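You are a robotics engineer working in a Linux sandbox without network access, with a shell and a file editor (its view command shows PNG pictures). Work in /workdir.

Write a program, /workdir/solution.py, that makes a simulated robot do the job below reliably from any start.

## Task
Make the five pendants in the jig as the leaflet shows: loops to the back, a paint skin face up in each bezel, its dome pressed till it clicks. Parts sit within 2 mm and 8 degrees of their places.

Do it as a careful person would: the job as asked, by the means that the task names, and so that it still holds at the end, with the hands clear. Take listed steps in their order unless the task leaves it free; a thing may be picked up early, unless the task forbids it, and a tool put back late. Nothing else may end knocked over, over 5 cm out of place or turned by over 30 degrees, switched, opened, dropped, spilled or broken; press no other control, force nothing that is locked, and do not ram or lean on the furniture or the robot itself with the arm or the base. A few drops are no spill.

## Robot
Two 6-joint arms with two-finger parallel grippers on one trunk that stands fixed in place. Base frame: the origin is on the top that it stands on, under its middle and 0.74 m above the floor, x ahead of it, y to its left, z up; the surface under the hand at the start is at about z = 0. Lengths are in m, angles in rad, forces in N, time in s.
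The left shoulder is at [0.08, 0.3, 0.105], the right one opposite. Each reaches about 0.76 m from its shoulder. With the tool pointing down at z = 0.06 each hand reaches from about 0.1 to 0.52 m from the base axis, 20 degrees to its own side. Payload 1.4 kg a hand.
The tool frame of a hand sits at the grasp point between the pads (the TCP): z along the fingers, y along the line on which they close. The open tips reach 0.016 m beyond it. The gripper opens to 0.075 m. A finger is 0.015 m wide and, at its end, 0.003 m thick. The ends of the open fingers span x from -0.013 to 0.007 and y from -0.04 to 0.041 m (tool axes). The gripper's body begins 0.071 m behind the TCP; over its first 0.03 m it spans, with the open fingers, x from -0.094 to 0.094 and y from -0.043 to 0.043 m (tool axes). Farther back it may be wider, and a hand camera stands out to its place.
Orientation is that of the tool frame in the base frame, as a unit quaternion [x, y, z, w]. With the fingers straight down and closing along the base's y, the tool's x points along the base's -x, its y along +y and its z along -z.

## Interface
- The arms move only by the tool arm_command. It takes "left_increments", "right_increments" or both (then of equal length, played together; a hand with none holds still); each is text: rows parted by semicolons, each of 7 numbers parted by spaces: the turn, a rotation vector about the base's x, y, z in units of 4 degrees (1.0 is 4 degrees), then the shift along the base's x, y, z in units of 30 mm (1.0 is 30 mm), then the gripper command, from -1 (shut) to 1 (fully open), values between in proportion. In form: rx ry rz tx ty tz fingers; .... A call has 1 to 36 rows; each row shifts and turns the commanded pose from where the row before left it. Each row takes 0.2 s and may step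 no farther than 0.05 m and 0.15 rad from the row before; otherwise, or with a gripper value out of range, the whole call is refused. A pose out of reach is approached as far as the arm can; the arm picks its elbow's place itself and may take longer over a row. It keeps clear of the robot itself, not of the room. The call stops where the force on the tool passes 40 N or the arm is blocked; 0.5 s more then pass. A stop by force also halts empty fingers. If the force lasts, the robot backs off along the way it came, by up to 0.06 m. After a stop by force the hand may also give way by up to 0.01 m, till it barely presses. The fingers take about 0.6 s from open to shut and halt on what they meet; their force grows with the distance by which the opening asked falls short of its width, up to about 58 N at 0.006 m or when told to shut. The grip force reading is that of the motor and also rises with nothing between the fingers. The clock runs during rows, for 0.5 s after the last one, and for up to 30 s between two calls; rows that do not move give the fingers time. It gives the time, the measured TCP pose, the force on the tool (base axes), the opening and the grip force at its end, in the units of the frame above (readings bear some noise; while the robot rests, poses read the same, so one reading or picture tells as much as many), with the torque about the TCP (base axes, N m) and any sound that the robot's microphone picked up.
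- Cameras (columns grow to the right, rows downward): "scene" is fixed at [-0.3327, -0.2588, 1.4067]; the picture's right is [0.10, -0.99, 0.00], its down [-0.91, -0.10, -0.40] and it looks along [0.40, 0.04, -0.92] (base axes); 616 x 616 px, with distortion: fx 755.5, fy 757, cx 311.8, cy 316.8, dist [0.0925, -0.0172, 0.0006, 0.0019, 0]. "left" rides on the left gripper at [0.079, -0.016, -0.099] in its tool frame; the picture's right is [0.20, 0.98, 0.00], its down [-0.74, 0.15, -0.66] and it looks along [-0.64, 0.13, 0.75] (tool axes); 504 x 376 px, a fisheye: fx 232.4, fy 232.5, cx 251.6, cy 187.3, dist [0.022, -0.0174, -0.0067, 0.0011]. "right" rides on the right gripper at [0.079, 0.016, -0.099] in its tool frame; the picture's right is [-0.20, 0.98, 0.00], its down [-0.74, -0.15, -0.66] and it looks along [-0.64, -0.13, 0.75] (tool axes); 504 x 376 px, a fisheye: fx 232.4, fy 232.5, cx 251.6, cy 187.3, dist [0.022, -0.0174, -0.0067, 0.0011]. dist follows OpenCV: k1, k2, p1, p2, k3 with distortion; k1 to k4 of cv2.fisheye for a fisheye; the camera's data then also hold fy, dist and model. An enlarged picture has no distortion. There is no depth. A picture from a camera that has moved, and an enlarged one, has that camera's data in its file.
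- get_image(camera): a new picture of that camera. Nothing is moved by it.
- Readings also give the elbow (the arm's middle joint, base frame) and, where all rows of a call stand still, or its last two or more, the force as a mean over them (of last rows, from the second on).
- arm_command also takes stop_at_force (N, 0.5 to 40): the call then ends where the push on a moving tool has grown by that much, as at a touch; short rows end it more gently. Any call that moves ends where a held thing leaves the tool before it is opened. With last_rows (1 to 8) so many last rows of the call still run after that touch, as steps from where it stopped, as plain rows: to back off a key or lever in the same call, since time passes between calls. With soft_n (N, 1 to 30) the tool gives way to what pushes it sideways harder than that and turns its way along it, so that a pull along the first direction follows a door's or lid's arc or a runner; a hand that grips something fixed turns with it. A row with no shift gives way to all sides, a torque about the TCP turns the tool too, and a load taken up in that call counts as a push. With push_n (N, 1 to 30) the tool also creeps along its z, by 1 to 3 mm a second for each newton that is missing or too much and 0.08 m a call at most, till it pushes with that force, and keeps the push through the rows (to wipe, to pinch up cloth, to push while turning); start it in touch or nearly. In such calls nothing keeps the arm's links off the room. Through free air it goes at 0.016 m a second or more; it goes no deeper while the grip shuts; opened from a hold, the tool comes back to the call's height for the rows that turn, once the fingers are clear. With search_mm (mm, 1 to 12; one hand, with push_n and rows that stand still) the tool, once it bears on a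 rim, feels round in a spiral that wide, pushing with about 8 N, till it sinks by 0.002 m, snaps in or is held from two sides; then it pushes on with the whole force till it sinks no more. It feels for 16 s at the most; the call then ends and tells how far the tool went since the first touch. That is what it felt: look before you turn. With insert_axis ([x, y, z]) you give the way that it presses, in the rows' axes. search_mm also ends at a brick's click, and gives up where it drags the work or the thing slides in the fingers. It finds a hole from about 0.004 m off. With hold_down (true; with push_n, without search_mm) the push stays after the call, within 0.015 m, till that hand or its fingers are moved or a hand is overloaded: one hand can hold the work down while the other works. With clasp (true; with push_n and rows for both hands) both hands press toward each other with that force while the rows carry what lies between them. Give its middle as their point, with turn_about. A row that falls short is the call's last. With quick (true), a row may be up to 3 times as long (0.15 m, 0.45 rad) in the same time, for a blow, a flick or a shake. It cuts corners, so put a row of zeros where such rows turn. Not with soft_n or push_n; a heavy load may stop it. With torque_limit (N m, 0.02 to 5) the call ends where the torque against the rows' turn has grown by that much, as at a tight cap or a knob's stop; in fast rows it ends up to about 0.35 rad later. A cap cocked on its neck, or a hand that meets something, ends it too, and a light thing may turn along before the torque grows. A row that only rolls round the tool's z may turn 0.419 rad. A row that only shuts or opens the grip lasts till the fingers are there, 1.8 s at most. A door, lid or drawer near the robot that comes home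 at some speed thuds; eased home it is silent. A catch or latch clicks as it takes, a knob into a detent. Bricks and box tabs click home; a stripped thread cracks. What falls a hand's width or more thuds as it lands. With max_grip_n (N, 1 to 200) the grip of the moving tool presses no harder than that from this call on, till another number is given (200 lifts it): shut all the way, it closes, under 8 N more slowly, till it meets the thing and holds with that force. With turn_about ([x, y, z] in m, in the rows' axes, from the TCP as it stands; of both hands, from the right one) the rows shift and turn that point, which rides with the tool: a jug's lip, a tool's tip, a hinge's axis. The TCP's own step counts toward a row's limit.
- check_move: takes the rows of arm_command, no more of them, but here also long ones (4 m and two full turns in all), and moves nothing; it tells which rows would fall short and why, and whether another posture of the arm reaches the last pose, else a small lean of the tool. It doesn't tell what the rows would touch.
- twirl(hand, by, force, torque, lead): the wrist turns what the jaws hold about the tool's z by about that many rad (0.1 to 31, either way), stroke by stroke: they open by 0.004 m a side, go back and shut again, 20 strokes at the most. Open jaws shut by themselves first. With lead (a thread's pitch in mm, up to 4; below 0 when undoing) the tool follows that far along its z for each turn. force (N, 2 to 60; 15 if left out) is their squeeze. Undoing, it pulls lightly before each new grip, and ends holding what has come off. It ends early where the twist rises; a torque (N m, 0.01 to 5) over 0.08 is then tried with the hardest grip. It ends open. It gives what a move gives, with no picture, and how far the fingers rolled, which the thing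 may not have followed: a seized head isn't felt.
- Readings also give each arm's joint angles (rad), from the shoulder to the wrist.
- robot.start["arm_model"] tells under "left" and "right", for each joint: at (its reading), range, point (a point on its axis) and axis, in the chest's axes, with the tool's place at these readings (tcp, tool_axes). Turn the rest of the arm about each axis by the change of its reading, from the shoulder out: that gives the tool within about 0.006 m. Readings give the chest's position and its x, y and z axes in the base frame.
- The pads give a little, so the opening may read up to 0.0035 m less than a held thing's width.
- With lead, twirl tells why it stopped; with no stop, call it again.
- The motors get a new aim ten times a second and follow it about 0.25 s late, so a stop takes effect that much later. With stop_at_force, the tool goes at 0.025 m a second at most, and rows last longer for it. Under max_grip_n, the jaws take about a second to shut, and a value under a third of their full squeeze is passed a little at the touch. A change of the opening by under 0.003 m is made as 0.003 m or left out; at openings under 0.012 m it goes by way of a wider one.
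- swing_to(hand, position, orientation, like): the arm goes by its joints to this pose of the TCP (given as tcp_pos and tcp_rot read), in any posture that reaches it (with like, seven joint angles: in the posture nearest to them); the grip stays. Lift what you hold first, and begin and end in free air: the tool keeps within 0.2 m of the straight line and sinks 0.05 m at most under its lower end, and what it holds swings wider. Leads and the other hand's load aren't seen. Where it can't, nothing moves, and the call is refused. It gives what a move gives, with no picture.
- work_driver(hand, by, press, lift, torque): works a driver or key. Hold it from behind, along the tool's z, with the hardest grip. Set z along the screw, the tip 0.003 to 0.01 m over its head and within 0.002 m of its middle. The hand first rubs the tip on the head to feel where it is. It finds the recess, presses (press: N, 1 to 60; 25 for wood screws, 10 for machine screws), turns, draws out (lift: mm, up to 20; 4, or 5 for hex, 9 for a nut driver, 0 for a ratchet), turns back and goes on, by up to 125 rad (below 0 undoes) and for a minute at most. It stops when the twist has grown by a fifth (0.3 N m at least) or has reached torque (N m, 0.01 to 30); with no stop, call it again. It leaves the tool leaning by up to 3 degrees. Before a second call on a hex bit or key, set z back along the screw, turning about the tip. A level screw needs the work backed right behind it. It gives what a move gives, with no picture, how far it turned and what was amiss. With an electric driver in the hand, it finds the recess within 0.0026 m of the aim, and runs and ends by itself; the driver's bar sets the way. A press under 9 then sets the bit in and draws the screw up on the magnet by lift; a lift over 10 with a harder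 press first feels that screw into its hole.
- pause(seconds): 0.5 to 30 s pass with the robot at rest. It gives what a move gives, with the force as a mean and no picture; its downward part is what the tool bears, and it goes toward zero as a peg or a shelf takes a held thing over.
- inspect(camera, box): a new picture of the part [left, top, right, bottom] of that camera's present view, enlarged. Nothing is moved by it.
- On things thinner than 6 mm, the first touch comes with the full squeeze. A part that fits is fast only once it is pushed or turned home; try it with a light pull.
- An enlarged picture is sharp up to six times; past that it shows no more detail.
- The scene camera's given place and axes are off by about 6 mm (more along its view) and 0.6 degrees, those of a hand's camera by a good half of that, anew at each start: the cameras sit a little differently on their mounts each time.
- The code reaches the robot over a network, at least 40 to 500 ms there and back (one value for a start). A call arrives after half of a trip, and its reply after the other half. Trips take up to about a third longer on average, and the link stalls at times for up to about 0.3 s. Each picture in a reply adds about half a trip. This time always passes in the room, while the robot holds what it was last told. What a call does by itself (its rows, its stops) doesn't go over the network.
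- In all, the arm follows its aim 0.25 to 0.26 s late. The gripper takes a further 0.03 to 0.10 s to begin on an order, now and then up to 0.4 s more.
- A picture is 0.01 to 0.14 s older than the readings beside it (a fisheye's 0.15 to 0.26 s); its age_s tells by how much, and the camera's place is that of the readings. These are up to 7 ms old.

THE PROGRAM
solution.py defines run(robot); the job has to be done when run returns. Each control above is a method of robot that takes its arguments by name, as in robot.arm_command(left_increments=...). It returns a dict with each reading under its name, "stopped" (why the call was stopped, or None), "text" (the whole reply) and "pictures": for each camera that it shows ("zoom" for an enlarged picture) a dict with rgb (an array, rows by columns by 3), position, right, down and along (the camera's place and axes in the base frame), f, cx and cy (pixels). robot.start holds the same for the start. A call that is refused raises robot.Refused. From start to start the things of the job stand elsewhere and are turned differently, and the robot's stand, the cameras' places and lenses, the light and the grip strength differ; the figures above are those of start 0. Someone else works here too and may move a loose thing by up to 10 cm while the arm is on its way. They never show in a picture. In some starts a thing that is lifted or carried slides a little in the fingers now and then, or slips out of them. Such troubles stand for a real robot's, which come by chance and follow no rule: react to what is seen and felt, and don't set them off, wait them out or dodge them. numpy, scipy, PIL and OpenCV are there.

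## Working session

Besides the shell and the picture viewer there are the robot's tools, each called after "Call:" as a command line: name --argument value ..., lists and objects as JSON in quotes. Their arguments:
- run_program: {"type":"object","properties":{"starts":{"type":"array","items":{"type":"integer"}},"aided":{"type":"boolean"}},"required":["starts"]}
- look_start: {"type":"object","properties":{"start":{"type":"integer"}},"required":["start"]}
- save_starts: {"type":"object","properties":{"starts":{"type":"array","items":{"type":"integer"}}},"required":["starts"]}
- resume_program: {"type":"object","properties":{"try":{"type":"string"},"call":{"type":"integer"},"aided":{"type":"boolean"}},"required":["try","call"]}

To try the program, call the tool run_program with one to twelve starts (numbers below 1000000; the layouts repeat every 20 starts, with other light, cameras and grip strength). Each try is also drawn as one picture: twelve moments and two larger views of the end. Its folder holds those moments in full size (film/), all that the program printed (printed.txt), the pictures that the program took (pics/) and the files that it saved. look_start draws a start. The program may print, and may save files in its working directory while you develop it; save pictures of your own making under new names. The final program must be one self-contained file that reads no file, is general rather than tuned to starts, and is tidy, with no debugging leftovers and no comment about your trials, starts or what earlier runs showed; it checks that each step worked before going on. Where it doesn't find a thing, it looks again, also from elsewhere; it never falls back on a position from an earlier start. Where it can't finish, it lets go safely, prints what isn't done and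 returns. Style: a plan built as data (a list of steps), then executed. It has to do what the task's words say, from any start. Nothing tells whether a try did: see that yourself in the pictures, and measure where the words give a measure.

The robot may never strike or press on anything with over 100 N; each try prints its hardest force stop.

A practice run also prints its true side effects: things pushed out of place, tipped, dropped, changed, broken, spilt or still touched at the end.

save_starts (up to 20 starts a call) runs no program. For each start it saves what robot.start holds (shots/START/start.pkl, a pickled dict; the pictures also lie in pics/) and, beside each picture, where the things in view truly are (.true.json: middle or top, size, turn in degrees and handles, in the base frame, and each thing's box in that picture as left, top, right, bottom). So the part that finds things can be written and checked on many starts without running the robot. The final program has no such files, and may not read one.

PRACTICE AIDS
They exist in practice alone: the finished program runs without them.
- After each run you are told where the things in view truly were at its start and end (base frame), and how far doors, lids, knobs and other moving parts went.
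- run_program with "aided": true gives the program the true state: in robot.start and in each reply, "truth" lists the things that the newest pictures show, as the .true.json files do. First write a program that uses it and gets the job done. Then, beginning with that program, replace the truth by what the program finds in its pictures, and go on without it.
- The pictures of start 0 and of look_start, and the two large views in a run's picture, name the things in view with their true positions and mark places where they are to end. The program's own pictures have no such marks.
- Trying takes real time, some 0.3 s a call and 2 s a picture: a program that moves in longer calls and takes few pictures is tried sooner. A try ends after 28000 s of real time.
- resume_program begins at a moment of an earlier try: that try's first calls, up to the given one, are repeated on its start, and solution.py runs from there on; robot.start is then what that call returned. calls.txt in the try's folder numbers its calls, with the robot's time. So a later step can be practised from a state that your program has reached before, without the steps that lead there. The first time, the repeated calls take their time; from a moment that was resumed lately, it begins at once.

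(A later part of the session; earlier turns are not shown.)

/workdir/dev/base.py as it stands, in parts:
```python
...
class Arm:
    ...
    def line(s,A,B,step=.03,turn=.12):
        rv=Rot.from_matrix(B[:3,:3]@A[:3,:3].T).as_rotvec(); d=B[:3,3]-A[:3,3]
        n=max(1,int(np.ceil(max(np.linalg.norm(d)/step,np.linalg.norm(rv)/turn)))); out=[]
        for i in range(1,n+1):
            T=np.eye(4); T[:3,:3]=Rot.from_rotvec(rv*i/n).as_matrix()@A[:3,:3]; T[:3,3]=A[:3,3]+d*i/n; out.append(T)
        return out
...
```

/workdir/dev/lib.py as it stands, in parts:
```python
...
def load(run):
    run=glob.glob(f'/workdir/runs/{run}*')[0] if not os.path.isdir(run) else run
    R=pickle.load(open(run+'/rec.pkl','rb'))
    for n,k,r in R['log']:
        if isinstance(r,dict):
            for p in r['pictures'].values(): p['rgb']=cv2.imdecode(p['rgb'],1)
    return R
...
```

Call:
run_program --starts '[7]'

```text
start 7: the program ran to its end; ended at 574 s after 146 calls; force stops 0; side effects: none; picture: runs/012_start7/film.png
truly, at the start (base frame, m): round bezel middle [0.193, -0.091, 0.02], turned -68.0 degrees; round paint skin middle [0.277, -0.469, 0.016], turned -116.0 degrees; oval bezel middle [0.143, 0.112, 0.02], turned -82.0 degrees; oval paint skin middle [0.227, 0.061, 0.016], turned -81.0 degrees; round bezel middle [0.265, -0.073, 0.02], turned -72.0 degrees; round paint skin middle [0.21, 0.129, 0.016], turned -76.0 degrees; square bezel middle [0.176, -0.023, 0.02], turned -69.0 degrees; square paint skin middle [0.258, -0.536, 0.016], turned -101.0 degrees; square bezel middle [0.16, 0.044, 0.02], turned -88.0 degrees; square paint skin middle [0.244, -0.006, 0.016], turned -66.0 degrees; round glass dome middle [0.187, -0.516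, 0.021], turned -114.0 degrees; oval glass dome middle [0.239, -0.604, 0.021], turned -110.0 degrees; round glass dome middle [0.149, -0.651, 0.021], turned -106.0 degrees; square glass dome middle [0.206, -0.449, 0.021], turned -102.0 degrees; square glass dome middle [0.168, -0.583, 0.021], turned -98.0 degrees; leaflet middle [0.492, -0.397, 0.133], turned -94.0 degrees
truly, at the end (base frame, m): round bezel middle [0.193, -0.091, 0.02], turned -68.0 degrees; round paint skin middle [0.277, -0.469, 0.016], turned -116.0 degrees; oval bezel middle [0.143, 0.112, 0.02], turned -82.0 degrees; oval paint skin middle [0.227, 0.061, 0.016], turned -81.0 degrees; round bezel middle [0.265, -0.073, 0.02], turned -72.0 degrees; round paint skin middle [0.21, 0.129, 0.016], turned -76.0 degrees; square bezel middle [0.176, -0.023, 0.02], turned -69.0 degrees; square paint skin middle [0.258, -0.536, 0.016], turned -101.0 degrees; square bezel middle [0.16, 0.044, 0.02], turned -88.0 degrees; square paint skin middle [0.244, -0.006, 0.016], turned -66.0 degrees; round glass dome middle [0.187, -0.516, 0.021], turned -114.0 degrees; oval glass dome middle [0.239, -0.604, 0.021], turned -110.0 degrees; round glass dome middle [0.149, -0.651, 0.021], turned -106.0 degrees; square glass dome middle [0.206, -0.449, 0.021], turned -102.0 degrees; square glass dome middle [0.168, -0.583, 0.021], turned -98.0 degrees; bezel board middle [0.2, 0.019, 0.008], turned -76.0 degrees
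```

```bash
cd /workdir && python3 - <<'E'
import pickle,numpy as np
np.set_printoptions(linewidth=200,precision=1,suppress=True)
for k,v in pickle.load(open('runs/012_start7/st.pkl','rb')).items(): print('%-16s'%str(k),v.mean(0)[:6].round(0),v.std(0)[:6],v.std(0)[6:].round(2).tolist())
E
```

```text
(0.27, 'A')      [-4.  6. 12. -7.  6. -7.] [1.6 2.6 3.  2.6 1.1 2.1] [0.39, 0.18, 0.61]
(0.27, 'slow')   [-2.  6. 10. -6.  9. -5.] [1.6 1.1 1.4 0.9 1.5 1.6] [0.31, 0.21, 0.25]
(0.27, 'const')  [-3.  6.  9. -4.  8. -6.] [1.4 2.3 2.4 2.3 1.9 2.4] [0.3, 0.29, 0.4]
(0.27, 'const2') [-1.  4. 10. -7.  9. -2.] [2.  2.2 2.3 1.5 1.9 3. ] [0.58, 0.5, 0.52]
(0.27, 'step')   [-4.  9.  8. -6.  6. -5.] [1.6 3.2 4.5 2.8 1.2 1.7] [0.67, 0.46, 0.69]
(0.27, 'crawl')  [ -5.  12.  11. -16.   5.  -6.] [1.3 4.2 2.9 3.2 1.6 2.5] [1.11, 0.27, 0.85]
(0.27, 'joint')  [ -7.  19.   8. -19.   8.  -6.] [1.9 1.9 2.5 2.2 1.4 2.5] [0.3, 0.28, 0.4]
(0.27, 'dither') [ -4.  13.  -5. -12.  -1.   1.] [1.5 1.1 2.2 1.3 1.4 2.5] [0.41, 0.39, 0.37]
(0.3, 'A')       [-10.  11.   4. -13.   7.  -4.] [1.1 3.6 3.4 3.  2.1 1. ] [0.53, 0.46, 1.56]
(0.3, 'slow')    [-10.  13.   5. -13.   7.  -6.] [1.5 2.6 5.3 3.9 3.2 1.7] [0.47, 0.65, 1.63]
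(0.3, 'const')   [-10.  10.   6. -13.   9.  -5.] [0.8 2.6 5.6 3.4 1.2 1. ] [0.67, 0.47, 0.8]
(0.3, 'const2')  [-11.  13.  -0. -10.  10.  -6.] [1.5 2.1 2.5 2.8 1.2 1.5] [0.47, 0.58, 1.15]
(0.3, 'step')    [-11.  14.   4. -10.   9.  -6.] [1.9 3.4 7.4 3.8 1.  2.5] [1.22, 0.8, 1.51]
(0.3, 'crawl')   [ -4.  11.   5. -12.   7.   2.] [2.5 2.4 3.5 2.8 1.2 2.1] [0.82, 0.9, 1.24]
(0.3, 'joint')   [-1.  9.  1. -8.  8.  5.] [2.  1.3 6.4 5.5 3.1 2.1] [0.55, 0.4, 1.84]
(0.3, 'dither')  [ 1.  1. -8.  1. -4. 11.] [1.2 1.3 2.9 2.6 1.2 2.1] [0.38, 0.53, 0.7]
```

```bash
cd /workdir && python3 - <<'E'
import pickle,numpy as np,cv2
D=pickle.load(open('runs/012_start7/st.pkl','rb')); A=np.vstack(list(D.values()))
im=np.full((720,1300,3),255,np.uint8)
for j in range(6):
    y0=60+120*j; cv2.line(im,(0,y0),(1300,y0),(200,200,200)); v=A[:,j]-A[:,j].mean()
    cv2.polylines(im,[np.c_[np.arange(len(v))*10+5,y0-v*4].astype(np.int32)],False,(0,0,0)); cv2.putText(im,'j%d'%(j+1),(0,y0-40),0,.5,(0,0,255))
for n,k in enumerate(D): cv2.line(im,(n*80,0),(n*80,720),(255,200,200)); cv2.putText(im,k[1],(n*80+20,12),0,.4,(255,0,0))
cv2.imwrite('dev/a.png',im)
np.set_printoptions(precision=2,suppress=True)
for lag in (1,2,3,5): print(lag,np.sqrt(np.mean([((v[lag:]-v[:-lag])**2).mean(0) for v in D.values()],0)))
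E
```

```text
1 [2.29 3.57 5.56 4.09 2.53 3.01 0.86 0.68 1.4 ]
2 [2.52 3.35 5.76 4.21 2.65 3.08 0.95 0.71 1.45]
3 [2.49 3.86 5.91 4.37 2.69 2.85 0.94 0.73 1.63]
5 [2.49 4.18 6.63 4.94 2.7  3.4  1.   0.88 1.73]
```

View /workdir/dev/a.png

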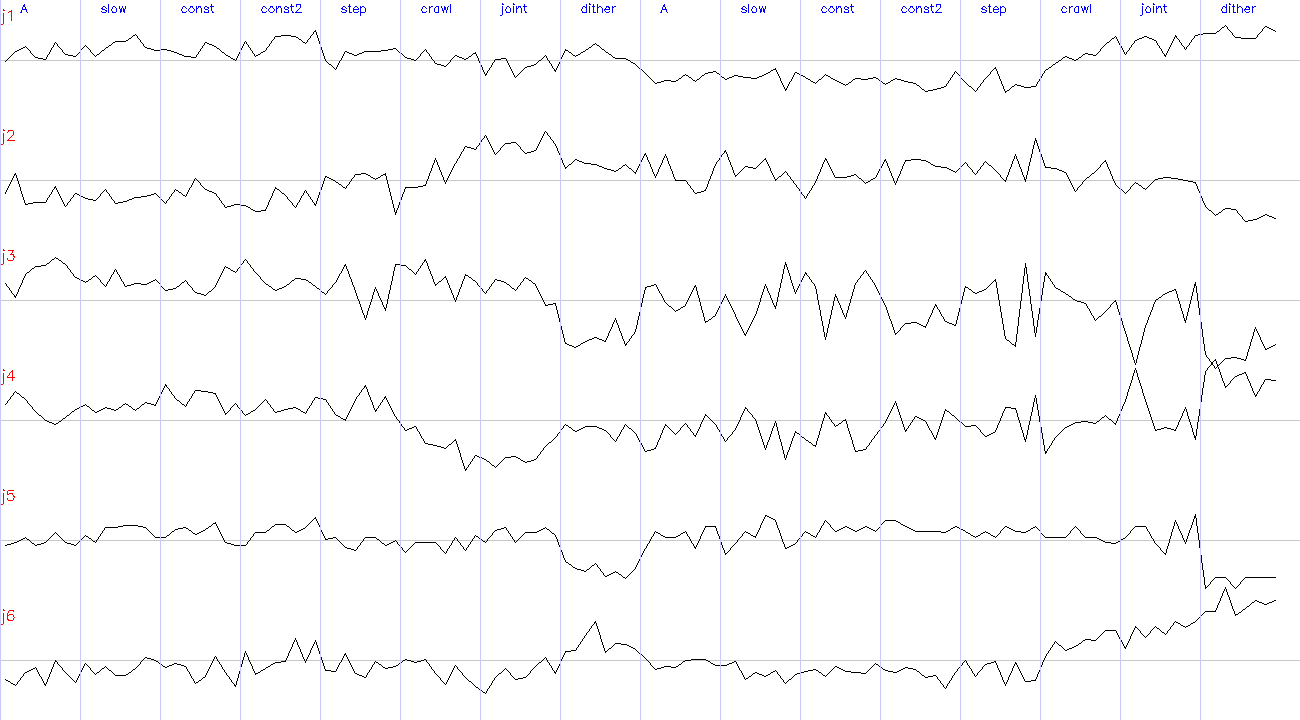

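```bash
cd /workdir && wc -l src/*.py && cat src/a_head.py src/b_kit.py
```

```text
   87 src/a_head.py
  207 src/b_kit.py
  172 src/c_vision.py
  231 src/d_arm.py
  232 src/e_bench.py
  333 src/f_work.py
 1262 total
"""Makes five paint skin pendants in the jig: bezels first, then skins, then domes.

The scene camera finds the jig, the boards and the parts.  Everything finer is
measured by fitting the kit's outlines to enlarged pictures of the hand's camera.
Lengths are in metres and angles in radians; poses are 4 x 4 matrices.
"""
import re
from collections import namedtuple
from dataclasses import dataclass
from functools import cache

import cv2
import numpy as np
from scipy.ndimage import gaussian_filter1d
from scipy.spatial.transform import Rotation

MM = 0.001
DEG = np.pi / 180
inv = np.linalg.inv


# ------------------------------------------------------------------ poses

def pose(x=0.0, y=0.0, z=0.0, yaw=0.0):
    """A level pose."""
    return twist([0, 0, yaw, x, y, z])


def twist(six):
    """The pose given by a rotation vector and a shift."""
    result = np.eye(4)
    result[:3, :3] = cv2.Rodrigues(np.array(six[:3], float))[0]
    result[:3, 3] = six[3:]
    return result


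def untwist(matrix):
    return np.r_[Rotation.from_matrix(matrix[:3, :3]).as_rotvec(), matrix[:3, 3]]


def frame(axes, origin):
    """The pose with these (nearly square) x, y and z axes."""
    result = np.eye(4)
    left, _, right = np.linalg.svd(np.array(axes, float).T)
    result[:3, :3] = left @ right
    result[:3, 3] = origin
    return result


def apply(matrix, points):
    return np.asarray(points, float) @ matrix[:3, :3].T + matrix[:3, 3]


def yaw_of(matrix):
    return np.arctan2(matrix[1, 0] - matrix[0, 1], matrix[0, 0] + matrix[1, 1])


def tilt_of(matrix):
    return np.arccos(np.clip(matrix[2, 2], -1, 1))


def levelled(matrix, z=None):
    return pose(*matrix[:2, 3], matrix[2, 3] if z is None else z, yaw_of(matrix))


def raised(matrix, height):
    return pose(z=height) @ matrix


def apart(one, other):
    """The level distance between two poses."""
    return np.linalg.norm(one[:2, 3] - other[:2, 3])


def wrap(angle, period=2 * np.pi):
    return (angle + period / 2) % period - period / 2


def unit(vectors):
    return vectors / (np.linalg.norm(vectors, axis=-1, keepdims=True) + 1e-12)


def spread(tilt=0.0, yaw=0.0, xy=0.0, z=0.0):
    """How far a pose may be off, in its own axes (degrees and millimetres)."""
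    return np.array([tilt * DEG, tilt * DEG, yaw * DEG, xy * MM, xy * MM, z * MM]) + 1e-6



# ------------------------------------------------------------------ the kit

@dataclass(frozen=True)
class Shape:
    """A rounded rectangle: half the sides of its core and the radius round that, in mm."""
    name: str
    core: tuple
    radius: float
    period: float       # the least turn after which it looks the same, 0 for any

    def outline(self, step=1.2):
        """Points of the core's edge, and the way outward from each."""
        points, normals = [], []
        count = max(4, int(np.pi / 2 * self.radius / step))
        for quarter, corner in enumerate(((1, 1), (-1, 1), (-1, -1), (1, -1))):
            corner = np.multiply(corner, self.core)
            angles = (quarter + (np.arange(count) + 0.5) / count) * np.pi / 2
            points += [corner] * count
            normals += list(np.c_[np.cos(angles), np.sin(angles)])
            outward = np.array([np.cos((quarter + 1) * np.pi / 2), np.sin((quarter + 1) * np.pi / 2)])
            length = 2 * self.core[quarter % 2]
            pieces = int(length / step)
            for piece in range(pieces):
                points.append(corner + np.array([-outward[1], outward[0]]) * length * (piece + 0.5) / pieces)
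                normals.append(outward)
        return np.array(points, float), np.array(normals)

    def width(self, turn=0.0):
        """The width between fingers that are turned so far against it, in metres."""
        return 2 * MM * (self.radius + np.abs([np.cos(turn), np.sin(turn)]) @ self.core)


ROUND = Shape("round", (0, 0), 18.0, 0.0)
OVAL = Shape("oval", (0, 6), 15.0, np.pi)
SQUARE = Shape("square", (12, 12), 4.5, np.pi / 2)


class Contour:
    """The silhouette of level rings round a shape, each given as (growth, height) in mm.

    sign is 1 where it is brighter outside, -1 where darker and 0 where that varies;
    facing is 1 for only the stretch toward the eye, -1 for only the one away from it.
    """

    def __init__(self, shape, rings, sign=0, facing=0, at=(0, 0), step=1.2, toward=None):
        core, normals = shape.outline(step)
        if toward is not None:
            kept = normals @ toward > -0.5
            core, normals = core[kept], normals[kept]
        self.outward = np.c_[normals, np.zeros(len(core))]
        self.rings = MM * np.array([np.c_[at + core + (shape.radius + growth) * normals,
                                          np.full(len(core), height)] for growth, height in rings])
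        self.sign, self.facing = sign, facing

    def edges(self, eye):
        rays = self.rings - eye
        slopes = (rays * self.outward).sum(2) / np.maximum(-rays[..., 2], 1e-3)
        kept = np.flatnonzero(self.facing * slopes[0] <= -0.15 * abs(self.facing))
        outward = self.outward[kept]
        return (self.rings[slopes.argmax(0)[kept], kept], outward[:, [1, 0, 2]] * [-1, 1, 0],
                outward, np.full(len(kept), self.sign))


class Strokes:
    """Straight edges, each given as (start, end, outward, sign, number of points) in mm."""

    def __init__(self, strokes):
        rows = [(MM * (np.add(start, np.subtract(end, start) * share)), unit(np.subtract(end, start)),
                 outward, sign)
                for start, end, outward, sign, count in strokes
                for share in np.arange(1, count + 1) / (count + 1)]
        self.columns = tuple(np.array(column, float) for column in zip(*rows))

    def edges(self, eye):
        return self.columns


class Model:
    """The edges that a thing shows, the level at which most of them lie, and their extent."""

    def __init__(self, level, radius, *lines):
        self.level, self.radius, self.lines = level * MM, radius * MM, lines

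    def edges(self, eye):
        return tuple(np.concatenate(column) for column in zip(*(line.edges(eye) for line in self.lines)))


WALL = 2.45             # mm that a bezel reaches beyond its skin and dome
FLOOR = 2.0 * MM        # a bezel's floor
HEIGHTS = {"bezel": 9 * MM, "skin": 3 * MM, "dome": 12 * MM}
LOOP = Shape("loop", (0, 0), 4.7, 0.0)


def loop_middle(shape):
    return 0, shape.core[1] + shape.radius + WALL + 3.3


@cache
def part_model(kind, shape):
    radius = np.hypot(*shape.core) + shape.radius
    if kind == "bezel":
        at = loop_middle(shape)
        return Model(8, radius + 11,
                     Contour(shape, [(WALL, 9)]), Contour(shape, [(WALL, 0)], facing=1),
                     Contour(shape, [(0.5, 7.8)], step=2.4),
                     Contour(LOOP, [(0, 7.7)], at=at, step=0.6, toward=(0, 1)),
                     Contour(LOOP, [(-2.5, 7.7)], at=at, step=0.9))
    if kind == "skin":
        return Model(3, radius, Contour(shape, [(0, 3)]), Contour(shape, [(0, 0)], facing=1, step=2.4))
    if shape is SQUARE:
        wall, cap = 8.0, [(-3.5, 12)]
    else:
        wall = 7.0
        cap = [(shape.radius * (np.cos(angle) - 1), wall + (12 - wall) * np.sin(angle))
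               for angle in np.linspace(0.1, 1.0, 10)]
    return Model(4, radius, Contour(shape, [(0, 0), (0, wall)] + cap),
                 Contour(shape, [(0, wall)], facing=1, step=2.4))


def hull(shape, growth, low, high):
    """The corners of an upright solid round a shape; growth in mm, low and high in metres."""
    rings = [(growth, low / MM), (growth, high / MM)]
    return Contour(shape, rings, step=4).rings.reshape(-1, 3)


@dataclass(frozen=True)
class Pendant:
    """One pendant of the leaflet, and its nest on the jig (mm to the right and to the back)."""
    nest: tuple
    shape: Shape
    metal: str
    paint: str


LEAFLET = (
    Pendant((-34, 28), SQUARE, "silver", "orange"),
    Pendant((34, 28), SQUARE, "gold", "purple"),
    Pendant((-64, -33.9), ROUND, "gold", "pink"),
    Pendant((0, -33.9), OVAL, "copper", "green"),
    Pendant((64, -33.9), ROUND, "silver", "blue"),
)

# The four fences of a nest: core and radius of their outer edge, its span in degrees,
# and how far behind the nest's middle the mark for the loop lies.
FENCES = {SQUARE: ((11.93, 11.93), 11.8, (0, 90), 22.95),
          ROUND: ((0, 0), 25.15, (23.85, 66.15), 24.37),
          OVAL: ((0.48, 6.44), 21.5, (23.2, 66.9), 27.37)}
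FENCE_HEIGHT, FENCE_WIDTH = 4.8 * MM, 2.72 * MM
JIG_TOP, BOARD_TOP, POST_TOP = 16 * MM, 6 * MM, 15 * MM
JIG_PLATE = Shape("jig", (94, 66), 1.0, np.pi)
BOARD_PLATE = Shape("board", (134, 69), 1.0, np.pi)
POSTS = [(x * MM, y * MM) for x in (-105, -35, 35, 105) for y in (-37, 37)]


def jig_model():
    strokes, marks = [], []
    for pendant in LEAFLET:
        core, radius, span, mark = FENCES[pendant.shape]
        angles = np.linspace(*span, 4) * DEG
        for mirror in ((1, 1, 1), (1, -1, 1), (-1, 1, 1), (-1, -1, 1)):
            middle = np.r_[pendant.nest + np.multiply(core, mirror[:2]), FENCE_HEIGHT / MM]
            rays = np.c_[np.cos(angles), np.sin(angles), 0 * angles] * mirror
            outer, inner = middle + radius * rays, middle + (radius - FENCE_WIDTH / MM) * rays
            strokes += [(outer[k], outer[k + 1], rays[k] + rays[k + 1], -1, 3) for k in range(3)]
            strokes += [(inner[k], inner[k + 1], -rays[k] - rays[k + 1], -1, 2) for k in range(3)]
            strokes += [(outer[end], inner[end], rays[end] - rays[beside], -1, 2)
                        for end, beside in ((0, 1), (3, 2))]
        at = np.add(pendant.nest, (0, mark))
        marks += [Contour(Shape("mark", (0, 0), size, 0.0), [(0, 0)], sign, at=at, step=2)
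                  for size, sign in ((5.03, 1), (4.05, -1))]
    return Model(4, 105, Strokes(strokes), *marks)


JIG = jig_model()
JIG_AND_PLATE = Model(3, 122, *JIG.lines,
                      Contour(JIG_PLATE, [(0, -JIG_TOP / MM), (0, 0)], step=3))
BOARD = Model(4, 155, Contour(BOARD_PLATE, [(0, 0), (0, BOARD_TOP / MM)], sign=1, step=4))

# The hand's frame has its origin midway between the pads' tips, x along the line on which
# they close, y away from the camera and z up the fingers.  HAND is its pose in the tool's.
HAND = frame([[0, -1, 0], [-1, 0, 0], [0, 0, -1]], [0.0015, 0, 0.0152])
FULL_OPENING = 75 * MM
TIP_HALF_WIDTH = 5.5 * MM


def finger_model(opening):
    strokes = []
    for side in (1, -1):
        def at(x, y, z):
            return side * (x + opening / 2 / MM), y, z
        strokes += [(at(0, -5.35, 0), at(0, 5.48, 0.04), (-side, 0, 0), 1, 8),
                    (at(0, 5.48, 0.04), at(0, 22.7, 20), (-side, 0, 0), 1, 8),
                    (at(2.85, -5.81, 0.3), at(4.96, -5.69, 12), (side, 0, 0), 1, 12),
                    (at(-0.2, -5.35, 0), at(1.1, -5.35, 0), (0, -1, -1), 1, 2),
                    (at(1.2, -5.67, -0.3), at(2.4, -5.67, -0.3), (0, -1, -1), 1, 3)]
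    return Model(0, 45, Strokes(strokes))


def finger_solids(opening):
    """Convex solids that together cover both fingers, in the hand's frame."""
    sections = [(-0.4, 3, -6, 5.5), (14, 5.5, -6, 17.6), (30, 12, -7, 27), (80, 30, -12, 30)]
    return [MM * np.array([(side * (opening / 2 / MM + x), y, z)
                           for z, thick, near, far in sections[k:k + 2]
                           for x in (0, thick) for y in (near, far)])
            for side in (1, -1) for k in range(len(sections) - 1)]
```

```bash
cd /workdir && cat src/c_vision.py src/d_arm.py
```

```text
# ------------------------------------------------------------------ vision

Fit = namedtuple("Fit", "pose support count")


class Picture:
    """An enlarged (distortion-free) picture, and the camera's pose when it was taken."""

    def __init__(self, data):
        self.rgb = np.ascontiguousarray(data["rgb"], np.float32)
        self.tone = 16 * np.sqrt(self.rgb)
        self.f = float(data["f"])
        self.centre = np.array([data["cx"], data["cy"]], float)
        self.camera = frame([data["right"], data["down"], data["along"]], data["position"])
        self.hidden = np.zeros(self.rgb.shape[:2], np.uint8)

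    def project(self, points):
        seen = apply(inv(self.camera), points)
        return self.f * seen[..., :2] / np.maximum(seen[..., 2:], 0.01) + self.centre

    def onto_level(self, pixels, z):
        """Where the rays through these pixels meet the level z."""
        rays = np.c_[(pixels - self.centre) / self.f, np.ones(len(pixels))] @ self.camera[:3, :3].T
        eye = self.camera[:3, 3]
        return eye + rays * ((z - eye[2]) / np.minimum(rays[:, 2:], -0.05))

    def pixel_size(self, point):
        return max(apply(inv(self.camera), point)[2], 0.02) / self.f

    def hide(self, points, margin=3):
        """Leaves what lies behind this convex solid out of later fits."""
        pixels = np.clip(self.project(points), -4000, 4000)
        hull = cv2.convexHull(pixels.round().astype(np.int32))
        cv2.fillConvexPoly(self.hidden, hull, 1)
        cv2.polylines(self.hidden, [hull], True, 1, 2 * margin)

    def shows(self, pixels, border=4):
        height, width = self.hidden.shape
        inside = ((pixels >= border) & (pixels < [width - border, height - border])).all(-1)
        at = np.where(inside[..., None], pixels, 0).astype(int)
        return inside & (self.hidden[at[..., 1], at[..., 0]] == 0)

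    def sample(self, image, pixels):
        pixels = pixels.astype(np.float32)
        return cv2.remap(image, pixels[..., 0], pixels[..., 1], cv2.INTER_LINEAR,
                         borderMode=cv2.BORDER_REPLICATE)

    def colour(self, points):
        """The colour at these points, relative to the picture's light neutral tones."""
        pixels = self.project(points)
        pixels = pixels[self.shows(pixels)]
        if len(pixels) < 5:
            return None
        flat = self.rgb[::4, ::4].reshape(-1, 3)
        neutral = flat[np.ptp(flat, axis=1) < 0.3 * flat.max(1) + 2]
        grey = neutral.mean(1)
        white = np.median(neutral[grey >= np.percentile(grey, 80)], axis=0)
        return (np.median(self.sample(self.rgb, pixels[None])[0], axis=0) + 1) / (white + 1)


def edge_steps(picture, pixels, normals, signs, reach, keep=4):
    """The strongest steps of colour across each expected edge: their offsets and strengths."""
    offsets = np.arange(-np.ceil(reach) - 3, np.ceil(reach) + 3.01, 0.5)
    along = np.c_[-normals[:, 1], normals[:, 0]]
    line = pixels[:, None] + offsets[None, :, None] * normals[:, None]
    profile = np.mean([picture.sample(picture.tone, line + k * along[:, None])
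                       for k in (-2, -1, 0, 1, 2)], axis=0)
    slope = 2 * gaussian_filter1d(profile, 1.4, axis=1, order=1)
    strength = np.where(signs[:, None] == 0, np.sqrt((slope ** 2).mean(2)),
                        signs[:, None] * slope.mean(2))
    before, middle, after = strength[:, 4:-6], strength[:, 5:-5], strength[:, 6:-4]
    peaks = np.where((middle >= before) & (middle > after) & (middle > 0), middle, 0)
    shift = 0.25 * (before - after) / np.minimum(before - 2 * middle + after, -1e-6)
    best = np.argsort(-peaks, axis=1)[:, :keep]
    places = offsets[5:-5] + np.clip(shift, -0.25, 0.25)
    return np.take_along_axis(places, best, 1), np.take_along_axis(peaks, best, 1)


def seen_edges(picture, model, place):
    """The model's edge points that the picture can show: points, pixels, normals and signs."""
    points, along, outward, signs = model.edges(apply(inv(place), picture.camera[:3, 3]))
    pixels = picture.project(apply(place, points))
    tangents = unit(picture.project(apply(place, points + 1e-4 * along)) - pixels)
    normals = np.c_[-tangents[:, 1], tangents[:, 0]]
    outside = picture.project(apply(place, points + 1e-4 * outward)) - pixels
    normals *= np.where((outside * normals).sum(1) < 0, -1, 1)[:, None]
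    shown = picture.shows(pixels)
    return points[shown], pixels[shown], normals[shown], signs[shown]


def fit(picture, model, guess, sigma, reach, start=None, faint=2.0):
    """Moves a model from its guessed pose till its edges lie on those of the picture.

    sigma holds the pose near the guess, reach bounds the search across an edge and
    faint is the strength at which an edge counts half.
    """
    place = guess if start is None else start
    size = picture.pixel_size(place[:3, 3])
    finest = max(0.5, 0.08 * MM / size)
    width = max(reach / size / 2, finest)
    widths = list(np.geomspace(width, finest, 2 + int(2 * np.log(width / finest)))) + [finest]
    for width in widths:
        points, pixels, normals, signs = seen_edges(picture, model, place)
        if len(points) < 8:
            return Fit(place, 0.0, 0)
        offsets, strengths = edge_steps(picture, pixels, normals, signs, 2.5 * width + 2)
        merit = strengths ** 2 / (strengths ** 2 + faint ** 2)
        merit *= strengths / (strengths[:, :1] + 1e-6)
        noise = width * np.sqrt(max(len(points), 30) / 30)
        for _ in range(4):
            to_camera = inv(picture.camera) @ place
            seen = apply(to_camera, points)
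            now = picture.f * seen[:, :2] / seen[:, 2:] + picture.centre
            misses = offsets + ((pixels - now) * normals).sum(1)[:, None]
            weights = merit * np.exp(-0.5 * (misses / width) ** 2)
            weights /= weights.sum(1, keepdims=True) + 0.15
            pull = np.c_[normals, -(normals * seen[:, :2]).sum(1) / seen[:, 2]]
            pull = (picture.f * pull / seen[:, 2:]) @ to_camera[:3, :3]
            slopes = np.c_[np.cross(points, pull), pull] / noise
            normal = slopes.T @ (slopes * weights.sum(1)[:, None]) + np.diag(sigma ** -2)
            wanted = slopes.T @ (weights * misses).sum(1) / noise
            wanted -= untwist(inv(guess) @ place) / sigma ** 2
            place = place @ twist(np.linalg.solve(normal, wanted))
    agree = (np.abs(misses) < 2.5 * finest) & (strengths > np.maximum(0.4 * strengths[:, :1], faint / 2))
    return Fit(place, float(agree.any(1).mean()), len(points))


def match(picture, model, guess, radius, turns, cell, count=1, faint=2.0):
    """The level poses near a guess at which the model's edges agree best with the picture's.

    The picture is flattened onto the model's level, and the directions of its edges
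    are correlated with the model's.  Gives (score, pose) pairs, the best first.
    """
    z = guess[2, 3] + model.level
    half = int(np.ceil((model.radius + 0.012) / cell))
    span = half + int(np.ceil(radius / cell))
    fine = int(np.clip(round(cell / picture.pixel_size(guess[:3, 3])), 1, 3))
    steps = (np.arange((2 * span + 1) * fine) - (fine - 1) / 2) / fine - span
    xs, ys = np.meshgrid(guess[0, 3] + cell * steps, guess[1, 3] + cell * steps)
    pixels = picture.project(np.dstack([xs, ys, np.full_like(xs, z)]))
    size = (2 * span + 1,) * 2
    flat = cv2.resize(picture.sample(picture.tone, pixels), size, interpolation=cv2.INTER_AREA)
    shown = cv2.resize(picture.shows(pixels).astype(np.float32), size, interpolation=cv2.INTER_AREA)
    dx, dy = (cv2.Sobel(flat, cv2.CV_32F, *order, scale=1 / 8) for order in ((1, 0), (0, 1)))
    xx, yy, xy = (dx * dx).mean(2), (dy * dy).mean(2), (dx * dy).mean(2)
    gain = shown / (xx + yy + faint ** 2)
    fields = [cv2.GaussianBlur(part * gain, (0, 0), 0.8) for part in (xx - yy, 2 * xy)]
    best = np.full((2 * (span - half) + 1,) * 2, -1.0, np.float32)
    best_turn = np.zeros_like(best)
    for turn in turns:
        place = guess @ pose(yaw=turn)
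        points, along = model.edges(apply(inv(place), picture.camera[:3, 3]))[:2]
        first, second = (picture.onto_level(picture.project(apply(place, p)), z)[:, :2]
                         for p in (points, points + 1e-4 * along))
        angles = 2 * np.arctan2(*(second - first).T[::-1]) + np.pi
        at = np.clip(((first - guess[:2, 3]) / cell).round().astype(int) + half, 0, 2 * half)
        score = 0
        for field, values in zip(fields, (np.cos(angles), np.sin(angles))):
            kernel = np.zeros((2 * half + 1,) * 2, np.float32)
            np.add.at(kernel, (at[:, 1], at[:, 0]), values / len(values))
            score = score + cv2.matchTemplate(field, kernel, cv2.TM_CCORR)
        best_turn[score > best] = turn
        best = np.maximum(best, score)
    found = []
    for _ in range(count):
        _, score, _, (column, row) = cv2.minMaxLoc(best)
        shift = cell * (np.array([column, row]) - (span - half))
        found.append((score, pose(*shift) @ guess @ pose(yaw=best_turn[row, column])))
        cv2.circle(best, (column, row), int(0.008 / cell) + 1, -1.0, -1)
    return found



# ------------------------------------------------------------------ cameras and arms

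class Trouble(Exception):
    """A step cannot go on as it was planned."""


def enlarge(robot, camera, place, points):
    """An enlarged picture that just holds these points, by a camera that has this pose."""
    lens = robot.start["pictures"][camera]
    size = np.array(lens["rgb"].shape[1::-1])
    seen = apply(inv(place), points)
    angles = np.arctan2(np.linalg.norm(seen[:, :2], axis=1), seen[:, 2])
    radii = np.tan(np.minimum(angles, 1.2)) if camera == "scene" else angles
    pixels = [lens["cx"], lens["cy"]] + lens["f"] * radii[:, None] * unit(seen[:, :2])
    if camera != "scene":
        pixels = np.clip(pixels, [lens["cx"] - 165, 0], [lens["cx"] + 165, 290])
    side = int(np.clip(np.ptp(pixels, axis=0).max(), 84, size.min()))
    corner = np.clip((pixels.min(0) + pixels.max(0) - side) / 2, 0, size - side).astype(int)
    reply = robot.inspect(camera=camera, box=[*corner.tolist(), *(corner + side).tolist()])
    return Picture(reply["pictures"]["zoom"])


class Arm:
    """One arm, with what has been learnt of how it differs from its readings.

    The joints stick, so a pose is reached well only by a move that ends with every joint
    running the same way as the last time.  lower() makes such a move and keeps the lag.
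    """

    JOINTS = [0, 1, 3, 4, 5, 6]
    RUN_UP = np.array([0.03, 0, 0, 0, -0.03, 0.035])    # of the joints that a descent leaves still
    RISE = 24 * MM
    CARRY_HEIGHT = 66 * MM
    INNER_RADIUS = 0.185        # nearer to its foot, the hand may not turn freely
    GRIP_FORCE = 15

    def __init__(self, robot, side):
        self.robot, self.side = robot, side
        model = robot.start["arm_model"][side]
        chest = frame(robot.start["chest axes"], robot.start["chest position"])
        self.rest = np.array(model["at"])[self.JOINTS]
        self.limits = np.array(model["range"])[self.JOINTS]
        self.pivots = apply(chest, np.array(model["point"])[self.JOINTS])
        self.axes = unit(np.array(model["axis"])[self.JOINTS] @ chest[:3, :3].T)
        self.rest_pose = chest @ frame(model["tool_axes"], model["tcp"]) @ HAND
        self.foot = self.pivots[0, :2]
        self.lag = np.zeros(6)
        self.slant, self.lift = np.zeros(3), 0.0
        self.fingers = 1.0
        self.note(robot.start)
        self.aim = self.read
        self.mount = inv(self.read) @ Picture(robot.start["pictures"][side]).camera
        self.knows_tips = False

    def note(self, reply):
        tool = np.eye(4)
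        tool[:3, :3] = Rotation.from_quat(reply[f"{self.side}_tcp_rot"]).as_matrix()
        tool[:3, 3] = reply[f"{self.side}_tcp_pos"]
        self.read = tool @ HAND
        self.opening = reply[f"{self.side}_width"]

    # Geometry

    def forward(self, joints):
        """The hand's pose at these joint angles, and how it moves with each of them."""
        chain, axes, pivots = np.eye(4), [], []
        for axis, pivot, turn in zip(self.axes, self.pivots, joints - self.rest):
            axes.append(chain[:3, :3] @ axis)
            pivots.append(apply(chain, pivot))
            link = twist([*(axis * turn), 0, 0, 0])
            link[:3, 3] = pivot - link[:3, :3] @ pivot
            chain = chain @ link
        hand = chain @ self.rest_pose
        return hand, np.c_[axes, np.cross(axes, hand[:3, 3] - pivots)].T

    def solve(self, hand):
        """The joint angles for a pose of the hand."""
        bearing = self.bearing(hand)
        joints = np.array([bearing, 0.2, 1.8, 1.15, 1.57, wrap(bearing - yaw_of(hand) - np.pi / 2)])
        for _ in range(20):
            now, slopes = self.forward(joints)
            miss = np.r_[untwist(hand @ inv(now))[:3], (hand - now)[:3, 3]]
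            step = np.linalg.solve(slopes.T @ slopes + 1e-7 * np.eye(6), slopes.T @ miss)
            joints += step / max(1, np.abs(step).max() / 0.5)
            if np.abs(step).max() < 1e-4:
                break
        return joints

    def bearing(self, place):
        return np.arctan2(*(place[:2, 3] - self.foot)[::-1])

    def radius(self, place):
        return np.linalg.norm(place[:2, 3] - self.foot)

    def corrected(self, place, way=1):
        """The true pose for a pose that is read or, with way -1, the other way round."""
        result = raised(place, way * self.lift)
        slant = apply(pose(yaw=self.bearing(place)), way * self.slant)
        result[:3, :3] = twist([*slant, 0, 0, 0])[:3, :3] @ place[:3, :3]
        return result

    @property
    def hand(self):
        return self.corrected(self.read)

    place = hand

    def learn(self, seen, z):
        """Corrects the readings by a level thing of this height; gives the correction."""
        before = self.hand
        truly = levelled(seen, z) @ inv(seen) @ before
        turn = untwist(truly @ inv(self.read))[:3]
        self.slant = apply(pose(yaw=-self.bearing(self.read)), turn) * [1, 1, 0]
        self.lift = truly[2, 3] - self.read[2, 3]
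        return self.hand @ inv(before)

    def margin(self, goal):
        """How far the joints stay from their ends at this pose."""
        joints = self.solve(self.corrected(goal, -1))
        return np.minimum(joints - self.limits[:, 0], self.limits[:, 1] - joints).min()

    def clear(self, goals):
        """Whether the robot lets the hand go to the first of these poses and on through the rest."""
        goals = [self.corrected(goal, -1) for goal in goals]
        route = self.route(goals[0])
        route = route[::-(1 + len(route) // 20)][::-1]
        reply = self.robot.check_move(**self.rows(route + goals))
        short = re.search(r"fall short: row ([\d, ]+)", reply["text"])
        return not short or max(map(int, re.findall(r"\d+", short[1]))) <= len(route)

    def route(self, end):
        """Poses that lead at carrying height to above this one, round the arm's own foot."""
        def over(place, bearing=None, radius=None):
            bearing = self.bearing(place) if bearing is None else bearing
            radius = self.radius(place) if radius is None else radius
            result = pose(yaw=bearing - self.bearing(place)) @ place
            result[:2, 3] = self.foot + radius * np.array([np.cos(bearing), np.sin(bearing)])
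            result[2, 3] = max(place[2, 3], self.CARRY_HEIGHT - self.lift)
            return result

        ends = [over(place, radius=max(self.radius(place), self.INNER_RADIUS)) for place in (self.aim, end)]
        turns = [untwist(pose(yaw=np.pi / 2 - self.bearing(place)) @ place)[:3] for place in ends]
        count = int(max(apart(*ends) / 0.03, np.linalg.norm(turns[1] - turns[0]) / 0.12)) + 2
        poses = [over(self.aim)]
        for share in np.linspace(0, 1, count):
            place = pose(*((1 - share) * ends[0] + share * ends[1])[:3, 3])
            turn = twist([*((1 - share) * turns[0] + share * turns[1]), 0, 0, 0])
            place = place @ pose(yaw=self.bearing(place) - np.pi / 2) @ turn
            poses.append(over(place, radius=max(self.radius(place), self.INNER_RADIUS)))
        return poses + [over(end)]

    # Moves

    def rows(self, poses):
        tools = [place @ inv(HAND) for place in [self.aim, *poses]]
        rows = [[*untwist(after @ inv(before))[:3] / (4 * DEG), *(after - before)[:3, 3] / 0.03, self.fingers]
                for before, after in zip(tools, tools[1:])]
        return {f"{self.side}_increments": "; ".join(" ".join(f"{v:.5f}" for v in row) for row in rows)}

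    def play(self, poses, **options):
        """Commands these poses, one row each unless they lie too far apart; gives the last reply."""
        steps = []
        for before, after in zip([self.aim, *poses], poses):
            change = untwist(inv(before) @ after)
            count = int(max(np.linalg.norm(change[:3]) / 0.14, np.linalg.norm(change[3:]) / 0.04)) + 1
            steps += [before @ twist(change * (k + 1) / count) for k in range(count)]
        for first in range(0, len(steps), 36):
            part = steps[first:first + 36]
            reply = self.robot.arm_command(**self.rows(part), **options)
            self.note(reply)
            short = re.search(r"out of reach[^:]*: row ([\d, ]+)", reply["text"])
            fell_short = short and max(map(int, re.findall(r"\d+", short[1]))) >= len(part)
            self.aim = self.read if reply["stopped"] or fell_short else part[-1]
            if reply["stopped"]:
                break
        return reply

    def move(self, poses):
        reply = self.play(poses)
        if reply["stopped"]:
            raise Trouble(f"the {self.side} arm was stopped: {reply['stopped']}")

    def open_to(self, opening):
        """Sets the opening that the fingers take during the next move."""
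        self.fingers = float(np.clip(2 * opening / FULL_OPENING - 1, -1, 1))

    def grip(self, opening=0.0):
        """Opens or shuts the fingers where the hand stands."""
        self.open_to(opening)
        self.play([self.aim] * 2, max_grip_n=self.GRIP_FORCE)

    def rise(self, height):
        self.move([raised(self.aim, height / 2)] + [raised(self.aim, height)] * 3)

    def travel(self, goal):
        self.move(self.route(self.corrected(goal, -1)) + [self.corrected(goal, -1)] * 2)

    def lower(self, goal, far=False):
        """Comes straight down onto a pose, after a run-up above it."""
        end = self.forward(self.solve(self.corrected(goal, -1)) + self.lag)[0]
        top = self.solve(raised(end, self.RISE))
        top[3] = min(top[3], self.limits[3, 1] - 0.02)
        top, back = self.forward(top)[0], self.forward(top + self.RUN_UP)[0]
        lead = self.route(top) if far else [raised(self.aim, max(top[2, 3] - self.aim[2, 3], 0))] * 2
        self.move(lead + [back, back, top, top]
                  + [raised(end, height * MM) for height in (12, 4, 0, 0, 0)])
        self.lag = np.clip(self.solve(self.aim) - self.solve(self.read), -0.05, 0.05)

    # The hand's camera

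    def view(self, points):
        """An enlarged picture of these points, with the fingers marked as hiding what is behind."""
        picture = enlarge(self.robot, self.side, self.hand @ self.mount, points)
        picture.camera = self.hand @ self.mount
        for solid in finger_solids(self.opening):
            picture.hide(apply(self.hand, solid))
        return picture

    def find_tips(self):
        """Measures where the camera sits against the open fingers; it takes a light background."""
        picture = enlarge(self.robot, self.side, self.mount,
                          MM * np.array([(-48, -12, 0), (48, -12, 0), (-48, 25, 20), (48, 25, 20)]))
        picture.camera = self.mount
        model = finger_model(FULL_OPENING)
        best = max((fit(picture, model, np.eye(4), spread(0.2, 0.2, 4, 4), 4 * MM, pose(x * MM, y * MM))
                    for x in (-4, 0, 4) for y in (-5, 0, 5)), key=lambda found: found.support)
        if best.support > 0.9:
            self.mount = inv(best.pose) @ self.mount
            self.knows_tips = True
```

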